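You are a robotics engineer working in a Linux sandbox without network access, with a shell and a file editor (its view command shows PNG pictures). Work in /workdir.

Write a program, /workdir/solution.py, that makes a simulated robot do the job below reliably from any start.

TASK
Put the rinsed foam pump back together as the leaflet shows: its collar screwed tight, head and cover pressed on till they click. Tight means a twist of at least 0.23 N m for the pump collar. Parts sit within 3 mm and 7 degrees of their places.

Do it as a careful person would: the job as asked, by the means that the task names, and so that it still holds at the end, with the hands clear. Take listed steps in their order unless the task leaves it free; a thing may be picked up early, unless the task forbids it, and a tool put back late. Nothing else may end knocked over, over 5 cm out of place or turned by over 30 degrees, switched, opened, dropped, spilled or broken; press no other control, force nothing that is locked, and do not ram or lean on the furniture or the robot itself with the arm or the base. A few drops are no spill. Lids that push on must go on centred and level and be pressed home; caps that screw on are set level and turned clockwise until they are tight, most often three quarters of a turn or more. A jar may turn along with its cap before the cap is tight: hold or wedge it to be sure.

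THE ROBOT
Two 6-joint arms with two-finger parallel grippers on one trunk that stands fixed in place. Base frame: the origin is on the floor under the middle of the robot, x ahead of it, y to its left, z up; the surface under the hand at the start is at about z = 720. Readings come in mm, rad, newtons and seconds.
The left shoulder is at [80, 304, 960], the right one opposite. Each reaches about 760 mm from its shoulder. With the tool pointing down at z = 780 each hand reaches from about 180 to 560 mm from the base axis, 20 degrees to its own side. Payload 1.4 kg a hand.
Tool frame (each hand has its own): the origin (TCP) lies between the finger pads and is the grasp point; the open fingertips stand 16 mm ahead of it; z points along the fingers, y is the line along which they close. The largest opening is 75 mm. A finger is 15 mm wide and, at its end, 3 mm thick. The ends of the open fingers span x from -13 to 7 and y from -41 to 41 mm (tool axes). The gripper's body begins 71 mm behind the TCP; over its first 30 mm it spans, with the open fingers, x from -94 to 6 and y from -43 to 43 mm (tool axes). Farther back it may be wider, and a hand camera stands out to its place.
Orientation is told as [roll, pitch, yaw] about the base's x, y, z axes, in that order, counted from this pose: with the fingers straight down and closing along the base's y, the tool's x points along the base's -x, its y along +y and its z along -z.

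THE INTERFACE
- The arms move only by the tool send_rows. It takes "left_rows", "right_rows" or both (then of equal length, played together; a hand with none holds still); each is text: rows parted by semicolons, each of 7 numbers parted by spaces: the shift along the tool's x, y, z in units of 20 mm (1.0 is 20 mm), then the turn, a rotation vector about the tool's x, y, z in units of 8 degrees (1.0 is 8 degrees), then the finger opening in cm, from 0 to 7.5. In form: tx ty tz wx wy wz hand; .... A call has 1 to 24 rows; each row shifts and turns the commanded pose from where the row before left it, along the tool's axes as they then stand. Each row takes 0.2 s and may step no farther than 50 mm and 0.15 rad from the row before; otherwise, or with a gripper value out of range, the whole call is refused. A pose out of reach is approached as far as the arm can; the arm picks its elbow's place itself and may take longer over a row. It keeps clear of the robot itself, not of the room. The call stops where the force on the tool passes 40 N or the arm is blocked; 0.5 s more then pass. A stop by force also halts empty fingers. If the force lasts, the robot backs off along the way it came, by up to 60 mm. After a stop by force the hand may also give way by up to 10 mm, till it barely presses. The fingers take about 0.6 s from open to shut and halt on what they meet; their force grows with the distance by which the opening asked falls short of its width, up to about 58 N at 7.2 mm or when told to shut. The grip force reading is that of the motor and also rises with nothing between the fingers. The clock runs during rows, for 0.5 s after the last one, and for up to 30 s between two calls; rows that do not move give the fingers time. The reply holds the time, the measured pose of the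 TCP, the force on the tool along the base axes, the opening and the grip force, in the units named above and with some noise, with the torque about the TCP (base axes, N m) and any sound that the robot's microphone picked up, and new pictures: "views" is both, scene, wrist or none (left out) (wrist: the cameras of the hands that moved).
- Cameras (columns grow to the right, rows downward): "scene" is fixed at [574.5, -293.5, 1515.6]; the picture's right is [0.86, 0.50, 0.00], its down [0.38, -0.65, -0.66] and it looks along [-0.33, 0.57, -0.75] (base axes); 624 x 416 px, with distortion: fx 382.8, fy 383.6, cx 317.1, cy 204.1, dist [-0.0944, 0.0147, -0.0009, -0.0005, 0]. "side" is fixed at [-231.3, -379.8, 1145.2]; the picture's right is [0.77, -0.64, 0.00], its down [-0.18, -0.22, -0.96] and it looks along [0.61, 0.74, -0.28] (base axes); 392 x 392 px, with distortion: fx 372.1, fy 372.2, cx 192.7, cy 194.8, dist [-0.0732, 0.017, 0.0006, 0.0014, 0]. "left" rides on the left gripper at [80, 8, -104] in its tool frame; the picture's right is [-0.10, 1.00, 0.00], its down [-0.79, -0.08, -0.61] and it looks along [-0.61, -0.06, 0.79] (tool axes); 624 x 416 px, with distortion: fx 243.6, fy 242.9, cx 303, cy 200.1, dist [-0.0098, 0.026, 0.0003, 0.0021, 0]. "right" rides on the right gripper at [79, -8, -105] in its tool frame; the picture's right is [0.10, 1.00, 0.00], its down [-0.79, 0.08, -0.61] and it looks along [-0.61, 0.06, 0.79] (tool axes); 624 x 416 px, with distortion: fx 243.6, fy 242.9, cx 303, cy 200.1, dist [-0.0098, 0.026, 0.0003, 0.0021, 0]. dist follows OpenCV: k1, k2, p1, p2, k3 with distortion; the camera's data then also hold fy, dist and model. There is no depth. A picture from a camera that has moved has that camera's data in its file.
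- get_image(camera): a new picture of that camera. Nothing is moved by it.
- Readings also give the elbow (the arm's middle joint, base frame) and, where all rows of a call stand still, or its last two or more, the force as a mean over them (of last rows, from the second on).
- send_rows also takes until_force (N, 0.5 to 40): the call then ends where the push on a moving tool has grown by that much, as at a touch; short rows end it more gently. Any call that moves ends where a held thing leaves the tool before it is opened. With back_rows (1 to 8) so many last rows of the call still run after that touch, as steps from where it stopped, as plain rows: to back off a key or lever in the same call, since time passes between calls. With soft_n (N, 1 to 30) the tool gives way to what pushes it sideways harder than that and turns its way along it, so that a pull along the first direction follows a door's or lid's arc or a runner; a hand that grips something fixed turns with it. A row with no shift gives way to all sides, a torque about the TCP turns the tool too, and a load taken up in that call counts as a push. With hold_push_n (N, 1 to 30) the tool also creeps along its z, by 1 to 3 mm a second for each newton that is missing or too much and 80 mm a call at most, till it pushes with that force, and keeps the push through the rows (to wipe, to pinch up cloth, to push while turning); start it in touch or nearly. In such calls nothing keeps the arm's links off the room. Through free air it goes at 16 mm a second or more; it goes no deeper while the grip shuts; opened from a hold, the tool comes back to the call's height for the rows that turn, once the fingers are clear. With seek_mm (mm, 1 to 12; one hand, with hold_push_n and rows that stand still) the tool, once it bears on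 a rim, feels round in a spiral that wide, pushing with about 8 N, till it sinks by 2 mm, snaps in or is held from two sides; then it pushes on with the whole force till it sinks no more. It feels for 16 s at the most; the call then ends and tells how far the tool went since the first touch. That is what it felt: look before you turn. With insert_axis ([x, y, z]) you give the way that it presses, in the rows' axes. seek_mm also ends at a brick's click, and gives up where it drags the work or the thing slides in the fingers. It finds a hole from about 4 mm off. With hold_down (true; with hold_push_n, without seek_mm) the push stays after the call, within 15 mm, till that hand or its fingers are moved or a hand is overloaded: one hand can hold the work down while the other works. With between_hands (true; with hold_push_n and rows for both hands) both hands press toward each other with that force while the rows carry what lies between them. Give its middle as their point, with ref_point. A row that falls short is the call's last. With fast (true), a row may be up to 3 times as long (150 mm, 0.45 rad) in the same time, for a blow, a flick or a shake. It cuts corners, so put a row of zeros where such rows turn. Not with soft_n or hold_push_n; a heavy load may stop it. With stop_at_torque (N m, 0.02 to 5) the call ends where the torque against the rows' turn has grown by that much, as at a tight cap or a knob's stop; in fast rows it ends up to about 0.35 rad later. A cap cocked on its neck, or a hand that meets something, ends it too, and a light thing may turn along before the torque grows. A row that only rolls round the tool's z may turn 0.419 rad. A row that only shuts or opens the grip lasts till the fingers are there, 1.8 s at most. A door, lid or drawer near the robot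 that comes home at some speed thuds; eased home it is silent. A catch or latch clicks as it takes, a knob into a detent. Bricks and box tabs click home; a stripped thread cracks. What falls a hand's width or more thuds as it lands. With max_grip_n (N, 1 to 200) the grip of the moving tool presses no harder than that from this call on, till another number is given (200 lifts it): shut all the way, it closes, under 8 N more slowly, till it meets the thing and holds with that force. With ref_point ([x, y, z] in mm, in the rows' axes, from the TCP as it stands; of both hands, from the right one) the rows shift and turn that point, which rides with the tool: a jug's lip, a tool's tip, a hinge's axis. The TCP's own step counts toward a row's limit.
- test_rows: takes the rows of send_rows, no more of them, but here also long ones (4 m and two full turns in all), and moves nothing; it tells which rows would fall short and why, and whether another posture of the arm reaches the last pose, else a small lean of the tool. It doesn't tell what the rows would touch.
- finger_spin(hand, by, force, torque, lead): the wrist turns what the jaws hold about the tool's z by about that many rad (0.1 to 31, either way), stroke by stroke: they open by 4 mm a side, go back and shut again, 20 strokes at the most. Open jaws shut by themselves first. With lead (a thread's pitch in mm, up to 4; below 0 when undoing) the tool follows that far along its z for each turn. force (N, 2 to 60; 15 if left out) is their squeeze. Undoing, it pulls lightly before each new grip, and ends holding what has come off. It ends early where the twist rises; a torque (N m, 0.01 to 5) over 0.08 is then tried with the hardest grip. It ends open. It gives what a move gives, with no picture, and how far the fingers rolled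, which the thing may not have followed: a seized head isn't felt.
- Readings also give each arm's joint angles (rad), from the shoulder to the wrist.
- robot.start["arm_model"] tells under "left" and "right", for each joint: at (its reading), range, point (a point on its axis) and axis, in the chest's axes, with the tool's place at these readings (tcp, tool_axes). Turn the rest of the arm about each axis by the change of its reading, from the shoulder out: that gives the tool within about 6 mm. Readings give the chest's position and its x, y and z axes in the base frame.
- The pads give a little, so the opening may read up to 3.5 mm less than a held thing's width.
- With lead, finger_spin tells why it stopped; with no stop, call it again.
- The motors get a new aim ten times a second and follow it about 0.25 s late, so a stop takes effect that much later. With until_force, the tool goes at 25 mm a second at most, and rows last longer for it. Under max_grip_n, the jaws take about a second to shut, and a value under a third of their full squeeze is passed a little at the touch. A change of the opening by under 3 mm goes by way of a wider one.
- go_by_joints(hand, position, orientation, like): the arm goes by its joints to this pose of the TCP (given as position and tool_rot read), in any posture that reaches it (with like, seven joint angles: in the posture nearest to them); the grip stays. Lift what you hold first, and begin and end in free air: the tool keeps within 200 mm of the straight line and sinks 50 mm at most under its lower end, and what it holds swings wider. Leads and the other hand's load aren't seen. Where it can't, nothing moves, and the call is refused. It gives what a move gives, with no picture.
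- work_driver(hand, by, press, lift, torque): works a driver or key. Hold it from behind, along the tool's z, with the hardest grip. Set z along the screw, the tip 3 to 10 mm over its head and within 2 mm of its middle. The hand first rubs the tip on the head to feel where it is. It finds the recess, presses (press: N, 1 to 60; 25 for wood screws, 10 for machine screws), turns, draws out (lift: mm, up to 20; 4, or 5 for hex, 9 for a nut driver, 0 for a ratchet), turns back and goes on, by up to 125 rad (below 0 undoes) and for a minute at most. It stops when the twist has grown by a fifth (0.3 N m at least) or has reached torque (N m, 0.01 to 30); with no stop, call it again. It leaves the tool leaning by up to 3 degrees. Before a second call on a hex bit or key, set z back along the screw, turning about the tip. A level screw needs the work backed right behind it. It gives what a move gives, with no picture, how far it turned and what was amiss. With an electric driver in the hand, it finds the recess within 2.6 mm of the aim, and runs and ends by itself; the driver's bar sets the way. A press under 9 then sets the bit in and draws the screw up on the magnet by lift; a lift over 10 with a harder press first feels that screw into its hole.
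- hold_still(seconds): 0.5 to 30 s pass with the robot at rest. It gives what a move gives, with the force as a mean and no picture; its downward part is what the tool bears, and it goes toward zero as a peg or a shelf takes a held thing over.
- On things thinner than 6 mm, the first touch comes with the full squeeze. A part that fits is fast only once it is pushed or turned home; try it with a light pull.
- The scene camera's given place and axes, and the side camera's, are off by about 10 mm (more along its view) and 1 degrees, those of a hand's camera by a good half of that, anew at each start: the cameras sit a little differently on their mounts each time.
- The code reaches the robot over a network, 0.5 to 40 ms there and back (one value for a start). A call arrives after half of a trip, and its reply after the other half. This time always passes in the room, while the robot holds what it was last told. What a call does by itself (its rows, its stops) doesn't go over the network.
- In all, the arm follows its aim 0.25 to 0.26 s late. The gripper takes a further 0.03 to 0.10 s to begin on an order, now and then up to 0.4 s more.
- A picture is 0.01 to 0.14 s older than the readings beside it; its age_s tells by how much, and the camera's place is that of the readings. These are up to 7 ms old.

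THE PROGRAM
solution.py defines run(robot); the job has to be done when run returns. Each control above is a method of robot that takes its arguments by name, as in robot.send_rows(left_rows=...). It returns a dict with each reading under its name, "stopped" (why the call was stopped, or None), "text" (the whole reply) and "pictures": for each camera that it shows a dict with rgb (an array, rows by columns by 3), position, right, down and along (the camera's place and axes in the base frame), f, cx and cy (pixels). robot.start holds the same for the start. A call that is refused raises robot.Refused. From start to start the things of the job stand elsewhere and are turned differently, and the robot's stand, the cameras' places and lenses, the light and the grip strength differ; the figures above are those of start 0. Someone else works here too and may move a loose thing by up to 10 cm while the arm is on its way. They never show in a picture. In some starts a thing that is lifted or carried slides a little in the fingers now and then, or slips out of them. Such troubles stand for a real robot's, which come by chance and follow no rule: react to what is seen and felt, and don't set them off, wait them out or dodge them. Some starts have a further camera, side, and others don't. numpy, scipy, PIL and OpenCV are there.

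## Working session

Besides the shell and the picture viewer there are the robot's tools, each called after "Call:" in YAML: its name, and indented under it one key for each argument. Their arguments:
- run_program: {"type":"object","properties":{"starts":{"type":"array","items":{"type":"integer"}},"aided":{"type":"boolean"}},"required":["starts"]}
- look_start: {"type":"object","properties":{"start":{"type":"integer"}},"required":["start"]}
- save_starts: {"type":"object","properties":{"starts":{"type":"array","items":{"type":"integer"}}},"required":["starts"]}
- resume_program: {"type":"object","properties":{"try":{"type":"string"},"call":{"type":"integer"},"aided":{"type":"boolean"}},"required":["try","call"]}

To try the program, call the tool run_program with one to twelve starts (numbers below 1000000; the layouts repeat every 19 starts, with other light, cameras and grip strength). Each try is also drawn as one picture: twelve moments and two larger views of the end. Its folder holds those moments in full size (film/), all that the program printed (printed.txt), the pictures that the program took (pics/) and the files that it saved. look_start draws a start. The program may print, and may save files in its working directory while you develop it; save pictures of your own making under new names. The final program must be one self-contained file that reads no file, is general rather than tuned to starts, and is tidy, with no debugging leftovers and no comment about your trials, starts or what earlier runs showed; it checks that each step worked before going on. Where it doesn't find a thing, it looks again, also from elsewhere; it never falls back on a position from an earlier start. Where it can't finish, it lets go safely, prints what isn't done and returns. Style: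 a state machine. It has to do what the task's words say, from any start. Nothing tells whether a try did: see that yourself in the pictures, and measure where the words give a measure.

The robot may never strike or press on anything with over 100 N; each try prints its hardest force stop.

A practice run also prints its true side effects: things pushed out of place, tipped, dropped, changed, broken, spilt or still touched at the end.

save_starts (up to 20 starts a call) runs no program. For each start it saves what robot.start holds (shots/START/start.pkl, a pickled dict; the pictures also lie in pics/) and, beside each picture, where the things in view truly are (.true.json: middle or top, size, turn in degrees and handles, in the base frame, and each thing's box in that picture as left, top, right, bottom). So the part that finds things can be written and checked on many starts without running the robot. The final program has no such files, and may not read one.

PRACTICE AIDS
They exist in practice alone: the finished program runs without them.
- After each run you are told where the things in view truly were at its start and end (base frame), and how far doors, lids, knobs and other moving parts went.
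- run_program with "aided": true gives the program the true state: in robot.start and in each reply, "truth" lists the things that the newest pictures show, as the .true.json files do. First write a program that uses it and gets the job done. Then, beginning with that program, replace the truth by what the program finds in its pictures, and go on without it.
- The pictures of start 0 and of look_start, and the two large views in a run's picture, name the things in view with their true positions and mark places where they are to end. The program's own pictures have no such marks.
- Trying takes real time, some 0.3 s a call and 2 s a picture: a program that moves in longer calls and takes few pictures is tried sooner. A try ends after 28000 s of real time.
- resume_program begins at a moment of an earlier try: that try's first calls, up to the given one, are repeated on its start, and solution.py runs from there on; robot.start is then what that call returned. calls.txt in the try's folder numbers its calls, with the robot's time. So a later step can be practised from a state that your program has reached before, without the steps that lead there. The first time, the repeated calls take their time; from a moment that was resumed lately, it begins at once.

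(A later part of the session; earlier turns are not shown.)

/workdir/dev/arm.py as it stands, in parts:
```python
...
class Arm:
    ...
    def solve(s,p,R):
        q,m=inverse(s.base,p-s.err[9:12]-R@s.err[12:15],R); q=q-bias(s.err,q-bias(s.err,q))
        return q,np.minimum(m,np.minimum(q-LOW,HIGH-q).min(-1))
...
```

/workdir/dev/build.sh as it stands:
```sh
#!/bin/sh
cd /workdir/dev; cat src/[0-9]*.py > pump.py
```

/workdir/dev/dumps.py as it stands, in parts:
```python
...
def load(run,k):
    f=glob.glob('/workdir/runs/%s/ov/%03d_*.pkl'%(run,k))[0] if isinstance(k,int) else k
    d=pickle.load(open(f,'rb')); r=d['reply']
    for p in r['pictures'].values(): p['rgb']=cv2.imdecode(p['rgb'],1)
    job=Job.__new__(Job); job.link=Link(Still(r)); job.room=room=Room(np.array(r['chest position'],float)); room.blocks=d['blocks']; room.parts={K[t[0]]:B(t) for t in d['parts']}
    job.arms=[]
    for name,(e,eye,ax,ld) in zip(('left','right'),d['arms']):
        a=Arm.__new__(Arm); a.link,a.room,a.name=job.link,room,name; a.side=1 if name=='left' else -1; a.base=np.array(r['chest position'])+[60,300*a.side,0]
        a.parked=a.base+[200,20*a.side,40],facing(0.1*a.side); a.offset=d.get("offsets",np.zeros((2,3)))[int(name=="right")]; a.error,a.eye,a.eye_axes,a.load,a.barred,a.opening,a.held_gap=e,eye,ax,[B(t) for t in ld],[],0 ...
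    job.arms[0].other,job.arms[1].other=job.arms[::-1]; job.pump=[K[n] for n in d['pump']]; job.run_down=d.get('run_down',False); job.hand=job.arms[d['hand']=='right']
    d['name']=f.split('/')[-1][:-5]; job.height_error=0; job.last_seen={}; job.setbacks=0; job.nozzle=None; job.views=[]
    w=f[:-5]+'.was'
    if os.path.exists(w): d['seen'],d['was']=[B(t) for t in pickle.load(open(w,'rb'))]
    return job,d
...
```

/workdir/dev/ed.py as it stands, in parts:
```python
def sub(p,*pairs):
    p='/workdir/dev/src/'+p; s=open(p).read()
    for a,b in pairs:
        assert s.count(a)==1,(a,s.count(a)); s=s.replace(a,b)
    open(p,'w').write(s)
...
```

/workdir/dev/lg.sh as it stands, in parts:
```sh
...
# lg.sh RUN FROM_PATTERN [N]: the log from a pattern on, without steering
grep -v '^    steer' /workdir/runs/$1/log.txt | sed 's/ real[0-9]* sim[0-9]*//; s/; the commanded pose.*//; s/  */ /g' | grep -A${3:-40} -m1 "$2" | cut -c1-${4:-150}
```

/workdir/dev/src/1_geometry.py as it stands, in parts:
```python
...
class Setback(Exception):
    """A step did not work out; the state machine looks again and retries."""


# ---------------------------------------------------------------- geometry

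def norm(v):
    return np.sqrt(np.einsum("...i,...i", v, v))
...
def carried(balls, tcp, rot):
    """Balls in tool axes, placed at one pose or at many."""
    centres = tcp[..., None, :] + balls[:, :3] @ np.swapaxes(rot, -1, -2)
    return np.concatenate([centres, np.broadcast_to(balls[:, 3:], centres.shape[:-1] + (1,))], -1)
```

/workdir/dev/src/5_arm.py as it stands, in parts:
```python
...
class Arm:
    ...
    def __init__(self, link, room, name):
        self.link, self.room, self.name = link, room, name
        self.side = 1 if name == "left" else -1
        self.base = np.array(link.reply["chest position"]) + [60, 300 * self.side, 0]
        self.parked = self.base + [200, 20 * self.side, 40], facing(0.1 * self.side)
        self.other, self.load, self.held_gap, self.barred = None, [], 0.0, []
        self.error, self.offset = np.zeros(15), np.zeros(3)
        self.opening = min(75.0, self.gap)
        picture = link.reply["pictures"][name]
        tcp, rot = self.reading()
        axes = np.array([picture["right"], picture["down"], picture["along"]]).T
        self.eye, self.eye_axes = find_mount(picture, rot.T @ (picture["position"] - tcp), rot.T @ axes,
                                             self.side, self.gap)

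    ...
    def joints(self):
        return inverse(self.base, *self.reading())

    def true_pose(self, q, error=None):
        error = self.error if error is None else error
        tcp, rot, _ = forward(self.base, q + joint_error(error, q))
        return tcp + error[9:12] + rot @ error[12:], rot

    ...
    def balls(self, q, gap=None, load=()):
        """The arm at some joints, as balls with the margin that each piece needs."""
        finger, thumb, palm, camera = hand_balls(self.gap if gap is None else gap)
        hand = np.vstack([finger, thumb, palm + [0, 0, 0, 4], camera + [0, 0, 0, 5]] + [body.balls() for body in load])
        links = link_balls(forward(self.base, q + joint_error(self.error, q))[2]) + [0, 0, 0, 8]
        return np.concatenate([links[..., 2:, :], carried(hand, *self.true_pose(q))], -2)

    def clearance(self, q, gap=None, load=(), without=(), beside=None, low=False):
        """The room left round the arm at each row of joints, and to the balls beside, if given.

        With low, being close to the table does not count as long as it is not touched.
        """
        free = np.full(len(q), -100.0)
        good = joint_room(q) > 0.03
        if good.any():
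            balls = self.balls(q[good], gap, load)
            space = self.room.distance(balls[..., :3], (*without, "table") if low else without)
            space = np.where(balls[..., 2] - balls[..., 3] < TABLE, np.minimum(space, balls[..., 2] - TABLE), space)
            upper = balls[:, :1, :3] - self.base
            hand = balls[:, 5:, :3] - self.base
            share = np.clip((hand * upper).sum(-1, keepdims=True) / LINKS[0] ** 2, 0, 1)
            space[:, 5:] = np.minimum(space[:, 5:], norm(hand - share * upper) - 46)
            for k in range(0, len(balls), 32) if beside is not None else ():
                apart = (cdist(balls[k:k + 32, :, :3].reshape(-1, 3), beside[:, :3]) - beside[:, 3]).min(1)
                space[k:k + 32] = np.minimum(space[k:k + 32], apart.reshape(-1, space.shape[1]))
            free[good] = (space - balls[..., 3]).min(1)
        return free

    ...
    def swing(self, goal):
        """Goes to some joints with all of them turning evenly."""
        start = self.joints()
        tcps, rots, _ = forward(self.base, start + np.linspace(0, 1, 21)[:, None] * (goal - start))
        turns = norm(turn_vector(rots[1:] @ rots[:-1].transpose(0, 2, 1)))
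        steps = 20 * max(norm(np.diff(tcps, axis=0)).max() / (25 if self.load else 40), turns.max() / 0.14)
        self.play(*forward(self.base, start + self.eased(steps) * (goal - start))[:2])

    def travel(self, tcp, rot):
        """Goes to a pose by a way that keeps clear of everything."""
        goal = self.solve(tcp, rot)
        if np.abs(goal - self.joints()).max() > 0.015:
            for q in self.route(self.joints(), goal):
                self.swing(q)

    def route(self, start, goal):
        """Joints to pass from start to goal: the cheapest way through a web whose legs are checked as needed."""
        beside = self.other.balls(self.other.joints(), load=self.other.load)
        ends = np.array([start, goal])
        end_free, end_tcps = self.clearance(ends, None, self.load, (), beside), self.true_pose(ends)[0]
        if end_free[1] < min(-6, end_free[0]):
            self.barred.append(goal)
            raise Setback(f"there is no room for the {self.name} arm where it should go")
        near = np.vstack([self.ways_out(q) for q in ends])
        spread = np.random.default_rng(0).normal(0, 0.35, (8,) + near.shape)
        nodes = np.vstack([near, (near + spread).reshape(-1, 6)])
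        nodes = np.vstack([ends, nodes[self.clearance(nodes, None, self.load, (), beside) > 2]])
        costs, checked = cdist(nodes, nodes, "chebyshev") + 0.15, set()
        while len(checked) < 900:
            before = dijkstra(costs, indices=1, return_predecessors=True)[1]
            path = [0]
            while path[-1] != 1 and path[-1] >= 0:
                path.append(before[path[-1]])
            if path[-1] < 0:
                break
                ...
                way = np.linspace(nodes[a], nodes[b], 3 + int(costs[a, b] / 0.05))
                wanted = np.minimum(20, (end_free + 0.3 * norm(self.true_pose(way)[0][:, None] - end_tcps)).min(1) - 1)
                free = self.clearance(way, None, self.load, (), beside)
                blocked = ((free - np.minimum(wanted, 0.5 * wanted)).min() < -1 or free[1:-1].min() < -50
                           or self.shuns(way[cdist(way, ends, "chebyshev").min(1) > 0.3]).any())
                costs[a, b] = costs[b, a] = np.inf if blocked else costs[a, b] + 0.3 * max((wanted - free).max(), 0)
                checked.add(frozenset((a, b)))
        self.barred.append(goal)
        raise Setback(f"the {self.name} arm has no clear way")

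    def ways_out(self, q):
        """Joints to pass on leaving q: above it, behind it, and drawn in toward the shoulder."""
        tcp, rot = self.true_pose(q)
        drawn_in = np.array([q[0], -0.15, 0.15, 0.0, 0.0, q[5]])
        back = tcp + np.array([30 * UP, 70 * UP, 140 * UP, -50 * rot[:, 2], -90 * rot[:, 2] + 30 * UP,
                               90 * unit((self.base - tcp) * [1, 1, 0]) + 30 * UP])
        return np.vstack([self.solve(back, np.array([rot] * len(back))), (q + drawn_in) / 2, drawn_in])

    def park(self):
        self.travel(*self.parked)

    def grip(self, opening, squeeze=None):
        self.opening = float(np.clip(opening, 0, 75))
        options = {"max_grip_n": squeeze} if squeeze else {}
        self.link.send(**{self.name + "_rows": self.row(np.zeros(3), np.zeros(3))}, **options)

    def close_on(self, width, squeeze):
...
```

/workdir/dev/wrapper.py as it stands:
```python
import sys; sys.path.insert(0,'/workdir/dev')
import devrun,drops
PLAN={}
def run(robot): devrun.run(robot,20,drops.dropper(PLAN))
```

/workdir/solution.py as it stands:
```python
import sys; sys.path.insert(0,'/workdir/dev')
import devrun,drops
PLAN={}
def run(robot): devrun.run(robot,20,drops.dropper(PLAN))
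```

```bash
cd /workdir/dev; cat > e1.py <<'EOF'
from ed import *
sub('1_geometry.py',('''    """A step did not work out; the state machine looks again and retries."""
''','''    """A step did not work out; the state machine looks again and retries."""


class ShutIn(Setback):
    """An arm has no clear way to where it should go."""
'''))
sub('5_arm.py',
('''        self.other, self.load, self.held_gap, self.barred = None, [], 0.0, []
''','''        self.other, self.load, self.held_gap, self.barred, self.trail = None, [], 0.0, [], []
'''),
('''        return np.concatenate([links[..., 2:, :], carried(hand, *self.true_pose(q))], -2)
''','''        return np.concatenate([links, carried(hand, *self.true_pose(q))], -2)
'''),
('''            balls = self.balls(q[good], gap, load)
''','''            balls = self.balls(q[good], gap, load)[:, 2:]
'''),
('''        start = self.joints()
        tcps, rots, _ = forward''','''        start = self.joints()
        self.trail = self.trail[-7:] + [start]
        tcps, rots, _ = forward'''),
('''        spread = np.random.default_rng(0).normal(0, 0.35, (8,) + near.shape)
        nodes = np.vstack([near, (near + spread).reshape(-1, 6)])
''','''        spread = np.random.default_rng(len(self.barred)).normal(0, 0.35, (8,) + near.shape)
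        nodes = np.vstack([near, *(near + spread), *self.trail])
'''),
('''        raise Setback(f"the {self.name} arm has no clear way")''','''        raise ShutIn(f"the {self.name} arm has no clear way")'''),
('''[q[0], -0.15, 0.15, 0.0, 0.0, q[5]]''','''[q[0], -0.15, 0.2, -0.2, 0.0, q[5]]'''),
('''    def park(self):
        self.travel(*self.parked)
''','''    def park(self):
        """Goes out of the way. Where the other arm shuts it in, that one goes first."""
        try:
            self.travel(*self.parked)
        except ShutIn:
            self.other.travel(*self.other.parked)
            self.travel(*self.parked)
'''))
EOF
python3 e1.py; sh build.sh; sed -i 's/a.offset=d.get/a.trail=[]; a.offset=d.get/' dumps.py; grep -n "\.balls(" src/*.py | cut -c1-150; grep -B8 -A12 -m1 "held thing left" ../runs/051_start103/log.txt | sed 's/ real[0-9]* sim[0-9]*//; s/  */ /g' | cut -c1-170;  grep -B8 -A2 -m1 "held thing left" ../runs/038_start6/log.txt | sed 's/ real[0-9]* sim[0-9]*//; s/  */ /g' | cut -c1-170
```

```text
src/5_arm.py:87:        hand = np.vstack([finger, thumb, palm + [0, 0, 0, 4], camera + [0, 0, 0, 5]] + [body.balls() for body in load])
src/5_arm.py:99:            balls = self.balls(q[good], gap, load)[:, 2:]
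src/5_arm.py:197:        beside = self.other.balls(self.other.joints(), load=self.other.load)
src/6_plans.py:25:    balls = body.balls()[:, :3]
src/6_plans.py:178:                 if abs(rest.axis[2]) < 0.9 and room.distance(rest.balls()[:, :3], (kind, "table")).min() > 14]
src/6_plans.py:239:        beside = arm.balls(joints, arm.gap + 12, arm.load).reshape(-1, 4)
src/6_plans.py:316:            beside = holder.balls(holder.solve(tcps[k, 0], rots[k]), 75.0)
src/7_job.py:421:        rise = max(least, TABLE + wanted - body.balls()[:, 2].min())
src/7_job.py:805:                self.lower(arm, tcp + (TABLE - arm.held()[-1].balls()[:, 2].min()) * UP, rot, 3, 5)
 spun [ -2.6 -1.1 125.7] [-1.7 2.3 7.1] 0.04
 spun [ 2.2 -3.8 125.4] [-0.2 -0.5 9. ] 0.03
 spun [ 3.8 -3. 124.4] [ 0.3 -1.7 9. ] 0.04
CHECK_COLLAR mesh call381
 040_cmp_collar m1.7/0.7/0.8/0.8 CHECK -2.6 tilt0.7 bot0.92 pis0.85 col0.97 T 0.0 tilt0
LIFT_PUMP mesh call386
 041_seen_collar l d[-0.2 -0. -0.3] s2.40 tilt0 T[ 0. -2.6 -0.3] 0
 gap 48.9 50.8
 [398] stopped in row 10 (left hand): the held thing left the tool; the commanded pose is now the measured one
setback: the collar left the fingers
RECOVER mesh call398
FIND_PUMP mesh call398
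 042 hunt bottle at [270. -20.] [269.9 -1.9 779. ] s0.58 tilt0 T[-4.1 -0.9 0. ] 0 T [274. -1. 779.]
 044 study(2) [270.2 3.4 779. ] s0.69 tilt0 T[-3.8 4.4 0. ] 0
CHECK_COLLAR mesh call409
 045_cmp_collar m1.4/0.7/0.9/0.6 CHECK -1.7 tilt1.3 bot0.83 pis0.84 col0.80 T 0.0 tilt0
LIFT_PUMP mesh call412
 046_seen_collar l d[-1.2 -0.4 -0.2] s2.39 tilt0 T[ 0. -2.1 -0.2] 0
 gap 49.2 50.8
HOLD_BOTTLE mesh call423
 047_hold_bottle r d[ 1.9 2.8 -3.1] s0.61 tilt0 T[ 3.3 -0.3 -4.3] 2
 spun [ -1.7 -3.4 125.5] [ 3.2 -0.2 8.7] 0.01
 spun [ -1.4 -2.7 124.6] [-0.6 -0.9 9. ] 0.03
 spun [ -1.3 -2.5 123.9] [ 0.8 -3.2 11. ] 0.16
CHECK_COLLAR mesh call396
 048_cmp_collar m1.5/0.8/1.0/0.8 CHECK -1.2 tilt0.8 bot0.85 pis0.77 col0.93 T 0.0 tilt0
LIFT_PUMP mesh call400
 049_seen_collar l d[1.3 1.7 0.1] s2.51 tilt0 T[14.4 -5. 0.1] 0
 gap 49.5 50.8
 [412] stopped in row 10 (left hand): the held thing left the tool; the commanded pose is now the measured one
setback: the collar left the fingers
RECOVER mesh call412
```

```bash
cd /workdir/dev; cat > e2.py <<'EOF'
from dumps import *
np.set_printoptions(precision=2)
job,d=load('051_start98',38); L,R=job.arms
for k in range(4):
    try: print(R.route(R.joints(),R.solve(*R.parked))); break
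    except Setback as e: print(e)
job,d=load('051_start106',37); L,R=job.arms
print(R.joints(),L.joints()); p=R.route(R.joints(),R.solve(*R.parked)); print(p,R.true_pose(p)[0])
EOF
python3 e2.py; (timeout 550 python3 t_dry2.py 0 26 2 2>&1 | cut -c1-200 | awk '{print $1,$(NF-3),$(NF-2),$(NF-1),$NF}' > /tmp/a.txt &  timeout 550 python3 t_dry2.py 1 26 2 2>&1 | awk '{print $1,$(NF-3),$(NF-2),$(NF-1),$NF}' > /tmp/b.txt; wait); cat /tmp/a.txt /tmp/b.txt | tr '\n' ';'
```

```text
[[ 1.53  0.16  0.34 -1.1  -0.71 -0.8 ]
 [ 1.25  0.13  0.38 -0.15 -0.78 -0.22]
 [ 1.04 -0.56 -0.42 -0.54 -1.09 -1.15]
 [-0.1  -0.07  0.25 -0.19  0.04  0.  ]]
[ 1.2   0.71  0.48 -2.48 -1.   -0.19] [-0.36  0.56 -0.26 -0.34  0.02  1.45]
[[ 1.48  0.2   0.38 -2.44 -1.16  0.29]
 [ 0.03 -0.43  0.52 -0.67 -0.39  0.16]
 [-0.08 -0.07  0.24 -0.19 -0.02  0.07]] [[ 262.16  127.13 1122.36]
 [ 294.82 -358.54 1017.03]
 [ 260.2  -319.9   999.9 ]]
0 OK calls 350 t12;2 OK calls 342 t11;4 OK calls 360 t15;6 OK calls 366 t17;8 OK calls 353 t16;10 OK calls 384 t18;12 OK calls 376 t19;14 OK calls 336 t11;16 OK calls 374 t16;18 N OK calls 357;20 OK calls 344 t10;22 OK calls 348 t12;24 OK calls 329 t12;1 OK calls 338 t12;3 OK calls 350 t13;5 OK calls 335 t11;7 OK calls 331 t14;9 OK calls 382 t20;11 OK calls 352 t14;13 OK calls 350 t13;15 OK calls 353 t11;17 OK calls 339 t10;19 OK calls 349 t13;21 OK calls 338 t12;23 OK calls 358 t12;25 OK calls 380 t14;
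```

```bash
cd /workdir/dev; sed "s/PLAN={}/PLAN={140:'pump',136:'mesh',115:'head',116:'cover'}/" wrapper.py > ../solution.py; cat ../solution.py
```

```text
import sys; sys.path.insert(0,'/workdir/dev')
import devrun,drops
PLAN={140:'pump',136:'mesh',115:'head',116:'cover'}
def run(robot): devrun.run(robot,20,drops.dropper(PLAN))
```

Call:
run_program:
  starts: [107,108,147,110,111,112,113,117,140,136,115,116]
  aided: true

```text
start 107: the program ran to its end; ended at 867 s after 543 calls; force stops 0; side effects: none; picture: runs/052_start107/film.png
truly, at the start (base frame, mm): pump bottle middle [390.0, -131.0, 779.0], turned -97.0 degrees; pump barrel middle [403.0, 270.0, 740.0], turned -172.0 degrees; pump spring middle [429.0, 36.0, 738.0], turned 82.0 degrees; valve pin middle [291.0, 238.0, 748.0], turned -91.0 degrees; pump piston middle [292.0, -136.0, 743.0], turned 1.0 degrees; foam mesh middle [205.0, 63.0, 730.0], turned -10.0 degrees; pump collar middle [274.0, 50.0, 735.0], turned -7.0 degrees; pump head middle [342.0, 102.0, 734.0], turned 41.0 degrees; pump cover middle [329.0, -31.0, 747.0], turned -84.0 degrees; filter housing middle [255.0, -245.0, 785.0], turned -90.0 degrees; filter housing middle [343.0, -245.0, 785.0], turned -90.0 degrees; filter housing middle [431.0, -245.0, 785.0], turned -90.0 degrees; sediment cartridge middle [255.0, -340.0, 777.0], turned -90.0 degrees; carbon cartridge middle [343.0, -340.0, 777.0], turned -90.0 degrees; ceramic cartridge middle [431.0, -340.0, 777.0], turned -90.0 degrees; drip grid middle [177.0, -300.0, 733.0], turned -90.0 degrees
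truly, at the end (base frame, mm): pump bottle middle [249.0, 152.0, 779.0], turned 103.0 degrees; pump barrel middle [248.0, 152.0, 789.0], turned -79.0 degrees; pump piston middle [248.0, 152.0, 844.0], turned -104.0 degrees; pump collar middle [249.0, 152.0, 841.0], turned -172.0 degrees; pump head middle [250.0, 154.0, 872.0], turned 152.0 degrees; pump cover middle [249.0, 152.0, 867.0], turned 16.0 degrees; filter housing middle [255.0, -245.0, 785.0], turned -90.0 degrees; sediment cartridge middle [255.0, -340.0, 777.0], turned -90.0 degrees; filter housing middle [343.0, -245.0, 785.0], turned -90.0 degrees; carbon cartridge middle [343.0, -340.0, 777.0], turned -90.0 degrees; drip grid middle [177.0, -300.0, 733.0], turned -90.0 degrees; filter housing middle [431.0, -245.0, 785.0], turned -90.0 degrees; ceramic cartridge middle [431.0, -340.0, 777.0], turned -90.0 degrees; parts holder middle [331.0, 238.0, 762.0], turned -91.0 degrees; seal ring middle [195.0, -452.0, 734.0], turned -90.0 degrees; seal ring middle [195.0, -540.0, 734.0], turned -90.0 degrees
setback: the head's nozzle would be between the fingers
The pump is assembled.
END calls 543 pics 102 real 1621 cpu 71 setbacks 1 MB 351

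start 108: the program ran to its end; ended at 779 s after 503 calls; force stops 0; side effects: none; picture: runs/052_start108/film.png
truly, at the start (base frame, mm): pump bottle middle [230.0, 228.0, 779.0], turned 161.0 degrees; pump barrel middle [400.0, 55.0, 732.0], turned -56.0 degrees; pump spring middle [331.0, 457.0, 738.0], turned 136.0 degrees; valve pin middle [272.0, 333.0, 748.0], turned -86.0 degrees; pump piston middle [331.0, 152.0, 743.0], turned 58.0 degrees; foam mesh middle [339.0, 267.0, 730.0], turned -160.0 degrees; pump collar middle [270.0, 16.0, 735.0], turned 43.0 degrees; pump head middle [218.0, 119.0, 734.0], turned 162.0 degrees; pump cover middle [453.0, 211.0, 747.0], turned -68.0 degrees; parts holder middle [317.0, 336.0, 762.0], turned -86.0 degrees; filter housing middle [305.0, -145.0, 785.0], turned -90.0 degrees; filter housing middle [393.0, -145.0, 785.0], turned -90.0 degrees; filter housing middle [481.0, -145.0, 785.0], turned -90.0 degrees; drip grid middle [227.0, -200.0, 733.0], turned -90.0 degrees; sediment cartridge middle [305.0, -240.0, 777.0], turned -90.0 degrees; carbon cartridge middle [393.0, -240.0, 777.0], turned -90.0 degrees
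truly, at the end (base frame, mm): pump bottle middle [330.0, 151.0, 779.0], turned 155.0 degrees; pump barrel middle [331.0, 151.0, 789.0], turned 19.0 degrees; pump spring middle [331.0, 150.0, 800.0], turned 176.0 degrees; pump piston middle [330.0, 151.0, 844.0], turned 77.0 degrees; pump collar middle [330.0, 151.0, 841.0], turned -51.0 degrees; pump head middle [328.0, 149.0, 872.0], turned -47.0 degrees; pump cover middle [330.0, 151.0, 867.0], turned -38.0 degrees; sediment cartridge middle [305.0, -240.0, 777.0], turned -90.0 degrees; seal ring middle [245.0, -352.0, 734.0], turned -90.0 degrees; carbon cartridge middle [393.0, -240.0, 777.0], turned -90.0 degrees; parts holder middle [317.0, 336.0, 762.0], turned -86.0 degrees; filter housing middle [305.0, -145.0, 785.0], turned -90.0 degrees; seal ring middle [245.0, -440.0, 734.0], turned -90.0 degrees; drip grid middle [227.0, -200.0, 733.0], turned -90.0 degrees; seal rest middle [245.0, -440.0, 726.0], turned -90.0 degrees; filter housing middle [393.0, -145.0, 785.0], turned -90.0 degrees
The pump is assembled.
END calls 503 pics 96 real 1631 cpu 62 setbacks 0 MB 347

start 147: the program ran to its end; ended at 845 s after 530 calls; force stops 0; side effects: none; picture: runs/052_start147/film.png
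truly, at the start (base frame, mm): pump bottle middle [332.0, 207.0, 779.0], turned -36.0 degrees; pump barrel middle [392.0, 420.0, 731.0], turned -89.0 degrees; pump spring middle [521.0, 381.0, 743.0], turned -160.0 degrees; valve pin middle [364.0, 362.0, 748.0], turned -78.0 degrees; pump piston middle [450.0, 470.0, 743.0], turned -111.0 degrees; foam mesh middle [508.0, 246.0, 730.0], turned -42.0 degrees; pump collar middle [280.0, 29.0, 735.0], turned -148.0 degrees; pump head middle [394.0, 284.0, 734.0], turned -85.0 degrees; pump cover middle [419.0, 74.0, 747.0], turned -50.0 degrees; filter housing middle [355.0, -145.0, 785.0], turned -90.0 degrees; filter housing middle [443.0, -145.0, 785.0], turned -90.0 degrees; parts holder middle [408.0, 371.0, 762.0], turned -78.0 degrees; drip grid middle [277.0, -200.0, 733.0], turned -90.0 degrees; sediment cartridge middle [355.0, -240.0, 777.0], turned -90.0 degrees; filter housing middle [531.0, -145.0, 785.0], turned -90.0 degrees; carbon cartridge middle [443.0, -240.0, 777.0], turned -90.0 degrees
truly, at the end (base frame, mm): pump bottle middle [310.0, 162.0, 779.0], turned -47.0 degrees; pump barrel middle [311.0, 162.0, 789.0], turned 18.0 degrees; pump spring middle [312.0, 161.0, 800.0], turned -172.0 degrees; pump piston middle [311.0, 162.0, 844.0], turned -127.0 degrees; foam mesh middle [311.0, 162.0, 868.0], turned -139.0 degrees; pump collar middle [310.0, 162.0, 841.0], turned 43.0 degrees; pump head middle [311.0, 159.0, 872.0], turned -6.0 degrees; pump cover middle [310.0, 162.0, 867.0], turned -159.0 degrees; sediment cartridge middle [355.0, -240.0, 777.0], turned -90.0 degrees; seal ring middle [295.0, -352.0, 734.0], turned -90.0 degrees; filter housing middle [355.0, -145.0, 785.0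], turned -90.0 degrees; drip grid middle [277.0, -200.0, 733.0], turned -90.0 degrees; seal ring middle [295.0, -440.0, 734.0], turned -90.0 degrees; carbon cartridge middle [443.0, -240.0, 777.0], turned -90.0 degrees; seal rest middle [295.0, -440.0, 726.0], turned -90.0 degrees; parts holder middle [405.0, 370.0, 762.0], turned -78.0 degrees
setback: a finger met the pump
The pump is assembled.
END calls 530 pics 98 real 1660 cpu 69 setbacks 1 MB 350

start 110: the program ran to its end; ended at 938 s after 651 calls; force stops 0; side effects: none; picture: runs/052_start110/film.png
truly, at the start (base frame, mm): pump bottle middle [487.0, 238.0, 779.0], turned 179.0 degrees; pump barrel middle [247.0, 151.0, 732.0], turned 63.0 degrees; pump spring middle [237.0, 20.0, 738.0], turned 51.0 degrees; valve pin middle [321.0, 323.0, 748.0], turned -84.0 degrees; pump piston middle [350.0, 447.0, 743.0], turned -43.0 degrees; foam mesh middle [192.0, 322.0, 730.0], turned -166.0 degrees; pump collar middle [396.0, 148.0, 735.0], turned 127.0 degrees; pump head middle [315.0, -4.0, 734.0], turned 125.0 degrees; pump cover middle [406.0, -40.0, 747.0], turned -113.0 degrees; filter housing middle [305.0, -145.0, 785.0], turned -90.0 degrees; filter housing middle [393.0, -145.0, 785.0], turned -90.0 degrees; parts holder middle [366.0, 328.0, 762.0], turned -84.0 degrees; filter housing middle [481.0, -145.0, 785.0], turned -90.0 degrees; sediment cartridge middle [305.0, -240.0, 777.0], turned -90.0 degrees; drip grid middle [227.0, -200.0, 733.0], turned -90.0 degrees; carbon cartridge middle [393.0, -240.0, 777.0], turned -90.0 degrees
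truly, at the end (base frame, mm): pump bottle middle [320.0, 162.0, 779.0], turned 28.0 degrees; pump barrel middle [320.0, 163.0, 789.0], turned -165.0 degrees; pump spring middle [320.0, 162.0, 800.0], turned -40.0 degrees; valve pin middle [321.0, 162.0, 815.0], turned 123.0 degrees; pump piston middle [320.0, 162.0, 844.0], turned -157.0 degrees; foam mesh middle [320.0, 162.0, 868.0], turned -133.0 degrees; pump collar middle [320.0, 162.0, 841.0], turned 155.0 degrees; pump head middle [323.0, 161.0, 872.0], turned 66.0 degrees; pump cover middle [320.0, 162.0, 867.0], turned -82.0 degrees; sediment cartridge middle [305.0, -240.0, 777.0], turned -90.0 degrees; carbon cartridge middle [393.0, -240.0, 777.0], turned -90.0 degrees; seal ring middle [245.0, -352.0, 734.0], turned -90.0 degrees; filter housing middle [305.0, -145.0, 785.0], turned -90.0 degrees; parts holder middle [366.0, 328.0, 762.0], turned -84.0 degrees; seal ring middle [245.0, -440.0, 734.0], turned -90.0 degrees; drip grid middle [227.0, -200.0, 733.0], turned -90.0 degrees
setback: the collar is not seated
The pump is assembled.
END calls 651 pics 114 real 1856 cpu 67 setbacks 1 MB 347

start 111: the program ran to its end; ended at 878 s after 546 calls; force stops 0; side effects: none; picture: runs/052_start111/film.png
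truly, at the start (base frame, mm): pump bottle middle [396.0, 244.0, 779.0], turned 10.0 degrees; pump barrel middle [430.0, 389.0, 734.0], turned 157.0 degrees; pump spring middle [303.0, 271.0, 738.0], turned 4.0 degrees; valve pin middle [257.0, 349.0, 748.0], turned -89.0 degrees; pump piston middle [281.0, 457.0, 743.0], turned 83.0 degrees; foam mesh middle [297.0, 229.0, 730.0], turned -146.0 degrees; pump collar middle [353.0, -18.0, 735.0], turned -46.0 degrees; pump head middle [226.0, 181.0, 734.0], turned 65.0 degrees; pump cover middle [219.0, 81.0, 747.0], turned -112.0 degrees; filter housing middle [255.0, -145.0, 785.0], turned -90.0 degrees; filter housing middle [343.0, -145.0, 785.0], turned -90.0 degrees; parts holder middle [302.0, 349.0, 762.0], turned -89.0 degrees; filter housing middle [431.0, -145.0, 785.0], turned -90.0 degrees; sediment cartridge middle [255.0, -240.0, 777.0], turned -90.0 degrees; carbon cartridge middle [343.0, -240.0, 777.0], turned -90.0 degrees; drip grid middle [177.0, -200.0, 733.0], turned -90.0 degrees
truly, at the end (base frame, mm): pump bottle middle [338.0, 131.0, 779.0], turned -85.0 degrees; pump barrel middle [337.0, 130.0, 789.0], turned -41.0 degrees; pump spring middle [338.0, 130.0, 800.0], turned 0.0 degrees; valve pin middle [337.0, 129.0, 815.0], turned 101.0 degrees; pump piston middle [337.0, 130.0, 844.0], turned -32.0 degrees; foam mesh middle [337.0, 131.0, 868.0], turned 106.0 degrees; pump collar middle [338.0, 131.0, 841.0], turned 32.0 degrees; pump head middle [335.0, 129.0, 872.0], turned -57.0 degrees; pump cover middle [338.0, 131.0, 867.0], turned 157.0 degrees; sediment cartridge middle [255.0, -240.0, 777.0], turned -90.0 degrees; carbon cartridge middle [343.0, -240.0, 777.0], turned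 -90.0 degrees; parts holder middle [300.0, 349.0, 762.0], turned -89.0 degrees; seal ring middle [195.0, -352.0, 734.0], turned -90.0 degrees; filter housing middle [255.0, -145.0, 785.0], turned -90.0 degrees; filter housing middle [343.0, -145.0, 785.0], turned -90.0 degrees; ceramic cartridge middle [431.0, -240.0, 777.0], turned -90.0 degrees
setback: the head is not where it was
The pump is assembled.
END calls 546 pics 104 real 1638 cpu 69 setbacks 1 MB 352

start 112: the program ran to its end; ended at 770 s after 487 calls; force stops 0; side effects: none; picture: runs/052_start112/film.png
truly, at the start (base frame, mm): pump bottle middle [296.0, 210.0, 779.0], turned 71.0 degrees; pump barrel middle [406.0, 444.0, 732.0], turned -48.0 degrees; pump spring middle [228.0, 423.0, 738.0], turned -150.0 degrees; valve pin middle [332.0, 310.0, 748.0], turned -87.0 degrees; pump piston middle [479.0, -18.0, 743.0], turned 152.0 degrees; foam mesh middle [448.0, 440.0, 730.0], turned 50.0 degrees; pump collar middle [383.0, 180.0, 735.0], turned 96.0 degrees; pump head middle [496.0, 212.0, 734.0], turned -9.0 degrees; pump cover middle [344.0, 58.0, 747.0], turned -173.0 degrees; parts holder middle [377.0, 313.0, 762.0], turned -87.0 degrees; filter housing middle [305.0, -145.0, 785.0], turned -90.0 degrees; filter housing middle [393.0, -145.0, 785.0], turned -90.0 degrees; filter housing middle [481.0, -145.0, 785.0], turned -90.0 degrees; drip grid middle [227.0, -200.0, 733.0], turned -90.0 degrees; sediment cartridge middle [305.0, -240.0, 777.0], turned -90.0 degrees; carbon cartridge middle [393.0, -240.0, 777.0], turned -90.0 degrees
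truly, at the end (base frame, mm): pump bottle middle [341.0, 180.0, 779.0], turned 0.0 degrees; pump barrel middle [341.0, 179.0, 789.0], turned -90.0 degrees; pump piston middle [341.0, 180.0, 844.0], turned 60.0 degrees; foam mesh middle [341.0, 180.0, 868.0], turned 20.0 degrees; pump collar middle [341.0, 180.0, 841.0], turned 159.0 degrees; pump head middle [343.0, 179.0, 872.0], turned 61.0 degrees; pump cover middle [341.0, 180.0, 867.0], turned 127.0 degrees; sediment cartridge middle [305.0, -240.0, 777.0], turned -90.0 degrees; seal ring middle [245.0, -352.0, 734.0], turned -90.0 degrees; carbon cartridge middle [393.0, -240.0, 777.0], turned -90.0 degrees; filter housing middle [305.0, -145.0, 785.0], turned -90.0 degrees; parts holder middle [376.0, 314.0, 762.0], turned -87.0 degrees; seal ring middle [245.0, -440.0, 734.0], turned -90.0 degrees; seal rest middle [245.0, -440.0, 726.0], turned -90.0 degrees; drip grid middle [227.0, -200.0, 733.0], turned -90.0 degrees; filter housing middle [393.0, -145.0, 785.0], turned -90.0 degrees
The pump is assembled.
END calls 487 pics 96 real 1471 cpu 61 setbacks 0 MB 348

start 113: the program ran to its end; ended at 955 s after 635 calls; force stops 0; side effects: none; picture: runs/052_start113/film.png
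truly, at the start (base frame, mm): pump bottle middle [318.0, 224.0, 779.0], turned -6.0 degrees; pump barrel middle [417.0, 309.0, 732.0], turned 2.0 degrees; pump spring middle [232.0, 177.0, 738.0], turned -170.0 degrees; valve pin middle [241.0, 338.0, 748.0], turned -108.0 degrees; pump piston middle [386.0, -27.0, 743.0], turned 170.0 degrees; foam mesh middle [412.0, 147.0, 730.0], turned 117.0 degrees; pump collar middle [231.0, -111.0, 735.0], turned 165.0 degrees; pump head middle [217.0, 52.0, 734.0], turned 94.0 degrees; pump cover middle [335.0, 121.0, 747.0], turned -152.0 degrees; parts holder middle [284.0, 324.0, 762.0], turned -108.0 degrees; filter housing middle [255.0, -195.0, 785.0], turned -90.0 degrees; filter housing middle [343.0, -195.0, 785.0], turned -90.0 degrees; filter housing middle [431.0, -195.0, 785.0], turned -90.0 degrees; leaflet middle [571.0, 207.0, 853.0], turned -89.0 degrees; sediment cartridge middle [255.0, -290.0, 777.0], turned -90.0 degrees; carbon cartridge middle [343.0, -290.0, 777.0], turned -90.0 degrees
truly, at the end (base frame, mm): pump bottle middle [249.0, 223.0, 779.0], turned -110.0 degrees; pump barrel middle [249.0, 222.0, 789.0], turned -137.0 degrees; pump spring middle [249.0, 222.0, 800.0], turned -161.0 degrees; valve pin middle [249.0, 222.0, 815.0], turned 69.0 degrees; pump piston middle [249.0, 222.0, 844.0], turned 53.0 degrees; foam mesh middle [249.0, 222.0, 868.0], turned 67.0 degrees; pump collar middle [249.0, 223.0, 841.0], turned 62.0 degrees; pump head middle [252.0, 221.0, 872.0], turned 69.0 degrees; pump cover middle [249.0, 223.0, 867.0], turned 168.0 degrees; sediment cartridge middle [255.0, -290.0, 777.0], turned -90.0 degrees; carbon cartridge middle [343.0, -290.0, 777.0], turned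 -90.0 degrees; filter housing middle [255.0, -195.0, 785.0], turned -90.0 degrees; filter housing middle [343.0, -195.0, 785.0], turned -90.0 degrees; parts holder middle [284.0, 324.0, 762.0], turned -108.0 degrees; ceramic cartridge middle [431.0, -290.0, 777.0], turned -90.0 degrees; seal ring middle [195.0, -402.0, 734.0], turned -90.0 degrees
setback: the collar is not seated
setback: the head's nozzle would be between the fingers
The pump is assembled.
END calls 635 pics 113 real 1849 cpu 69 setbacks 2 MB 350

start 117: the program ran to its end; ended at 792 s after 537 calls; force stops 0; side effects: none; picture: runs/052_start117/film.png
truly, at the start (base frame, mm): pump bottle middle [427.0, 452.0, 779.0], turned -139.0 degrees; pump barrel middle [541.0, 239.0, 732.0], turned -7.0 degrees; pump spring middle [343.0, 97.0, 738.0], turned 104.0 degrees; valve pin middle [311.0, 307.0, 748.0], turned -87.0 degrees; pump piston middle [517.0, 68.0, 743.0], turned -177.0 degrees; foam mesh middle [450.0, 241.0, 730.0], turned 119.0 degrees; pump collar middle [435.0, 172.0, 735.0], turned 77.0 degrees; pump head middle [438.0, 9.0, 734.0], turned 53.0 degrees; pump cover middle [328.0, 214.0, 747.0], turned -112.0 degrees; sediment cartridge middle [355.0, -240.0, 777.0], turned -90.0 degrees; seal ring middle [295.0, -352.0, 734.0], turned -90.0 degrees; seal ring middle [295.0, -440.0, 734.0], turned -90.0 degrees; carbon cartridge middle [443.0, -240.0, 777.0], turned -90.0 degrees; seal rest middle [295.0, -440.0, 726.0], turned -90.0 degrees; filter housing middle [355.0, -145.0, 785.0], turned -90.0 degrees; parts holder middle [356.0, 310.0, 762.0], turned -87.0 degrees
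truly, at the end (base frame, mm): pump bottle middle [331.0, 94.0, 779.0], turned 135.0 degrees; pump barrel middle [331.0, 93.0, 789.0], turned -111.0 degrees; pump piston middle [331.0, 93.0, 844.0], turned 12.0 degrees; pump collar middle [331.0, 94.0, 841.0], turned 164.0 degrees; pump head middle [333.0, 91.0, 872.0], turned 34.0 degrees; pump cover middle [331.0, 94.0, 867.0], turned -132.0 degrees; sediment cartridge middle [355.0, -240.0, 777.0], turned -90.0 degrees; seal ring middle [295.0, -352.0, 734.0], turned -90.0 degrees; parts holder middle [356.0, 310.0, 762.0], turned -87.0 degrees; filter housing middle [355.0, -145.0, 785.0], turned -90.0 degrees; carbon cartridge middle [443.0, -240.0, 777.0], turned -90.0 degrees; seal ring middle [295.0, -440.0, 734.0], turned -90.0 degrees; drip grid middle [277.0, -200.0, 733.0], turned -90.0 degrees; seal rest middle [295.0, -440.0, 726.0], turned -90.0 degrees; filter housing middle [443.0, -145.0, 785.0], turned -90.0 degrees; seal ring middle [295.0, -528.0, 734.0], turned -90.0 degrees
The pump is assembled.
END calls 537 pics 96 real 1562 cpu 62 setbacks 0 MB 341

start 140: the program ran to its end; ended at 849 s after 532 calls; force stops 0; side effects: none; picture: runs/052_start140/film.png
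truly, at the start (base frame, mm): pump bottle middle [261.0, 114.0, 779.0], turned 0.0 degrees; pump barrel middle [366.0, 183.0, 732.0], turned 179.0 degrees; pump spring middle [265.0, 47.0, 738.0], turned -64.0 degrees; valve pin middle [264.0, 313.0, 748.0], turned -79.0 degrees; pump piston middle [412.0, 162.0, 743.0], turned -105.0 degrees; foam mesh middle [240.0, 458.0, 730.0], turned -4.0 degrees; pump collar middle [452.0, 25.0, 735.0], turned -40.0 degrees; pump head middle [430.0, 227.0, 734.0], turned -24.0 degrees; pump cover middle [244.0, 210.0, 747.0], turned -108.0 degrees; filter housing middle [305.0, -145.0, 785.0], turned -90.0 degrees; parts holder middle [308.0, 321.0, 762.0], turned -79.0 degrees; filter housing middle [393.0, -145.0, 785.0], turned -90.0 degrees; sediment cartridge middle [305.0, -240.0, 777.0], turned -90.0 degrees; filter housing middle [481.0, -145.0, 785.0], turned -90.0 degrees; drip grid middle [227.0, -200.0, 733.0], turned -90.0 degrees; carbon cartridge middle [393.0, -240.0, 777.0], turned -90.0 degrees
truly, at the end (base frame, mm): pump bottle middle [351.0, 130.0, 779.0], turned -103.0 degrees; pump barrel middle [351.0, 131.0, 789.0], turned -125.0 degrees; pump spring middle [352.0, 131.0, 800.0], turned -122.0 degrees; pump piston middle [351.0, 131.0, 844.0], turned 138.0 degrees; pump collar middle [351.0, 130.0, 841.0], turned 3.0 degrees; pump head middle [349.0, 130.0, 872.0], turned -56.0 degrees; pump cover middle [351.0, 130.0, 867.0], turned -127.0 degrees; sediment cartridge middle [305.0, -240.0, 777.0], turned -90.0 degrees; carbon cartridge middle [393.0, -240.0, 777.0], turned -90.0 degrees; seal ring middle [245.0, -352.0, 734.0], turned -90.0 degrees; parts holder middle [308.0, 321.0, 762.0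], turned -79.0 degrees; filter housing middle [305.0, -145.0, 785.0], turned -90.0 degrees; seal ring middle [245.0, -440.0, 734.0], turned -90.0 degrees; drip grid middle [227.0, -200.0, 733.0], turned -90.0 degrees; filter housing middle [393.0, -145.0, 785.0], turned -90.0 degrees; seal rest middle [245.0, -440.0, 726.0], turned -90.0 degrees
setback: the barrel left the fingers
setback: the collar left the fingers
The pump is assembled.
END calls 532 pics 106 real 1708 cpu 73 setbacks 2 MB 353

start 136: the program ran to its end; ended at 881 s after 549 calls; force stops 0; side effects: none; picture: runs/052_start136/film.png
truly, at the start (base frame, mm): pump bottle middle [427.0, 452.0, 779.0], turned -139.0 degrees; pump barrel middle [541.0, 239.0, 732.0], turned -7.0 degrees; pump spring middle [343.0, 97.0, 738.0], turned 104.0 degrees; valve pin middle [311.0, 307.0, 748.0], turned -87.0 degrees; pump piston middle [517.0, 68.0, 743.0], turned -177.0 degrees; foam mesh middle [450.0, 241.0, 730.0], turned 119.0 degrees; pump collar middle [435.0, 172.0, 735.0], turned 77.0 degrees; pump head middle [438.0, 9.0, 734.0], turned 53.0 degrees; pump cover middle [328.0, 214.0, 747.0], turned -112.0 degrees; filter housing middle [355.0, -145.0, 785.0], turned -90.0 degrees; filter housing middle [443.0, -145.0, 785.0], turned -90.0 degrees; parts holder middle [356.0, 310.0, 762.0], turned -87.0 degrees; drip grid middle [277.0, -200.0, 733.0], turned -90.0 degrees; sediment cartridge middle [355.0, -240.0, 777.0], turned -90.0 degrees; filter housing middle [531.0, -145.0, 785.0], turned -90.0 degrees; carbon cartridge middle [443.0, -240.0, 777.0], turned -90.0 degrees
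truly, at the end (base frame, mm): pump bottle middle [328.0, 100.0, 779.0], turned 144.0 degrees; pump barrel middle [329.0, 99.0, 789.0], turned -101.0 degrees; pump spring middle [329.0, 99.0, 800.0], turned 94.0 degrees; pump piston middle [329.0, 99.0, 844.0], turned 25.0 degrees; foam mesh middle [329.0, 99.0, 868.0], turned -3.0 degrees; pump collar middle [328.0, 100.0, 841.0], turned 174.0 degrees; pump head middle [329.0, 96.0, 872.0], turned 3.0 degrees; pump cover middle [328.0, 100.0, 867.0], turned -132.0 degrees; sediment cartridge middle [355.0, -240.0, 777.0], turned -90.0 degrees; seal ring middle [295.0, -352.0, 734.0], turned -90.0 degrees; parts holder middle [356.0, 310.0, 762.0], turned -87.0 degrees; filter housing middle [355.0, -145.0, 785.0], turned -90.0 degrees; seal ring middle [295.0, -440.0, 734.0], turned -90.0 degrees; carbon cartridge middle [443.0, -240.0, 777.0], turned -90.0 degrees; drip grid middle [277.0, -200.0, 733.0], turned -90.0 degrees; seal rest middle [295.0, -440.0, 726.0], turned -90.0 degrees
setback: the mesh left the fingers
The pump is assembled.
END calls 549 pics 103 real 1814 cpu 73 setbacks 1 MB 348

start 115: the program ran to its end; ended at 1449 s after 801 calls; force stops 0; side effects: pump head on the floor; picture: runs/052_start115/film.png
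truly, at the start (base frame, mm): pump bottle middle [359.0, 243.0, 779.0], turned 179.0 degrees; pump barrel middle [485.0, 110.0, 732.0], turned 159.0 degrees; pump spring middle [446.0, 186.0, 738.0], turned 9.0 degrees; valve pin middle [269.0, 320.0, 748.0], turned -90.0 degrees; pump piston middle [222.0, 76.0, 743.0], turned 68.0 degrees; foam mesh middle [460.0, 220.0, 730.0], turned 6.0 degrees; pump collar middle [343.0, 1.0, 735.0], turned -54.0 degrees; pump head middle [243.0, 224.0, 734.0], turned -130.0 degrees; pump cover middle [385.0, 134.0, 747.0], turned 10.0 degrees; filter housing middle [305.0, -145.0, 785.0], turned -90.0 degrees; filter housing middle [393.0, -145.0, 785.0], turned -90.0 degrees; parts holder middle [314.0, 320.0, 762.0], turned -90.0 degrees; sediment cartridge middle [305.0, -240.0, 777.0], turned -90.0 degrees; filter housing middle [481.0, -145.0, 785.0], turned -90.0 degrees; drip grid middle [227.0, -200.0, 733.0], turned -90.0 degrees; carbon cartridge middle [393.0, -240.0, 777.0], turned -90.0 degrees
truly, at the end (base frame, mm): pump bottle middle [266.0, 108.0, 779.0], turned 62.0 degrees; pump barrel middle [266.0, 108.0, 789.0], turned -45.0 degrees; pump piston middle [265.0, 108.0, 844.0], turned -28.0 degrees; foam mesh middle [265.0, 107.0, 868.0], turned -74.0 degrees; pump collar middle [266.0, 108.0, 841.0], turned 2.0 degrees; pump head middle [314.0, 440.0, 12.0], turned -93.0 degrees; pump cover middle [385.0, 134.0, 747.0], turned 10.0 degrees; sediment cartridge middle [305.0, -240.0, 777.0], turned -90.0 degrees; parts holder middle [317.0, 325.0, 762.0], turned -89.0 degrees; seal ring middle [245.0, -352.0, 734.0], turned -90.0 degrees; carbon cartridge middle [393.0, -240.0, 777.0], turned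 -90.0 degrees; filter housing middle [305.0, -145.0, 785.0], turned -90.0 degrees; seal ring middle [245.0, -440.0, 734.0], turned -90.0 degrees; seal rest middle [245.0, -440.0, 726.0], turned -90.0 degrees; drip grid middle [227.0, -200.0, 733.0], turned -90.0 degrees; filter housing middle [393.0, -145.0, 785.0], turned -90.0 degrees
setback: the head is nowhere to be seen
setback: the head is not on the pump
setback: the head is nowhere to be seen
Not done: the head is not fitted; the cover is not fitted
END calls 801 pics 165 real 2302 cpu 179 setbacks 21 MB 355

start 116: the program ran to its end; ended at 833 s after 527 calls; force stops 0; side effects: none; picture: runs/052_start116/film.png
truly, at the start (base frame, mm): pump bottle middle [386.0, 217.0, 779.0], turned 45.0 degrees; pump barrel middle [270.0, 161.0, 732.0], turned 179.0 degrees; pump spring middle [469.0, 184.0, 738.0], turned 3.0 degrees; valve pin middle [350.0, 364.0, 748.0], turned -80.0 degrees; pump piston middle [472.0, 104.0, 743.0], turned 70.0 degrees; foam mesh middle [485.0, 232.0, 730.0], turned -112.0 degrees; pump collar middle [388.0, 67.0, 735.0], turned 160.0 degrees; pump head middle [334.0, -25.0, 734.0], turned -24.0 degrees; pump cover middle [260.0, 59.0, 747.0], turned 68.0 degrees; filter housing middle [305.0, -145.0, 785.0], turned -90.0 degrees; filter housing middle [393.0, -145.0, 785.0], turned -90.0 degrees; sediment cartridge middle [305.0, -240.0, 777.0], turned -90.0 degrees; filter housing middle [481.0, -145.0, 785.0], turned -90.0 degrees; drip grid middle [227.0, -200.0, 733.0], turned -90.0 degrees; parts holder middle [394.0, 372.0, 762.0], turned -80.0 degrees; carbon cartridge middle [393.0, -240.0, 777.0], turned -90.0 degrees
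truly, at the end (base frame, mm): pump bottle middle [351.0, 165.0, 779.0], turned -75.0 degrees; pump barrel middle [351.0, 164.0, 789.0], turned -143.0 degrees; pump spring middle [350.0, 164.0, 800.0], turned -70.0 degrees; valve pin middle [350.0, 164.0, 815.0], turned -172.0 degrees; pump piston middle [350.0, 164.0, 844.0], turned -83.0 degrees; foam mesh middle [351.0, 164.0, 868.0], turned -53.0 degrees; pump collar middle [351.0, 165.0, 841.0], turned -115.0 degrees; pump head middle [348.0, 163.0, 872.0], turned -55.0 degrees; pump cover middle [351.0, 165.0, 867.0], turned 155.0 degrees; sediment cartridge middle [305.0, -240.0, 777.0], turned -90.0 degrees; carbon cartridge middle [393.0, -240.0, 777.0], turned -90.0 degrees; seal ring middle [245.0, -352.0, 734.0], turned -90.0 degrees; filter housing middle [305.0, -145.0, 785.0], turned -90.0 degrees; seal ring middle [245.0, -440.0, 734.0], turned -90.0 degrees; drip grid middle [227.0, -200.0, 733.0], turned -90.0 degrees; filter housing middle [393.0, -145.0, 785.0], turned -90.0 degrees
setback: the cover left the fingers
The pump is assembled.
END calls 527 pics 102 real 1592 cpu 69 setbacks 1 MB 349
```

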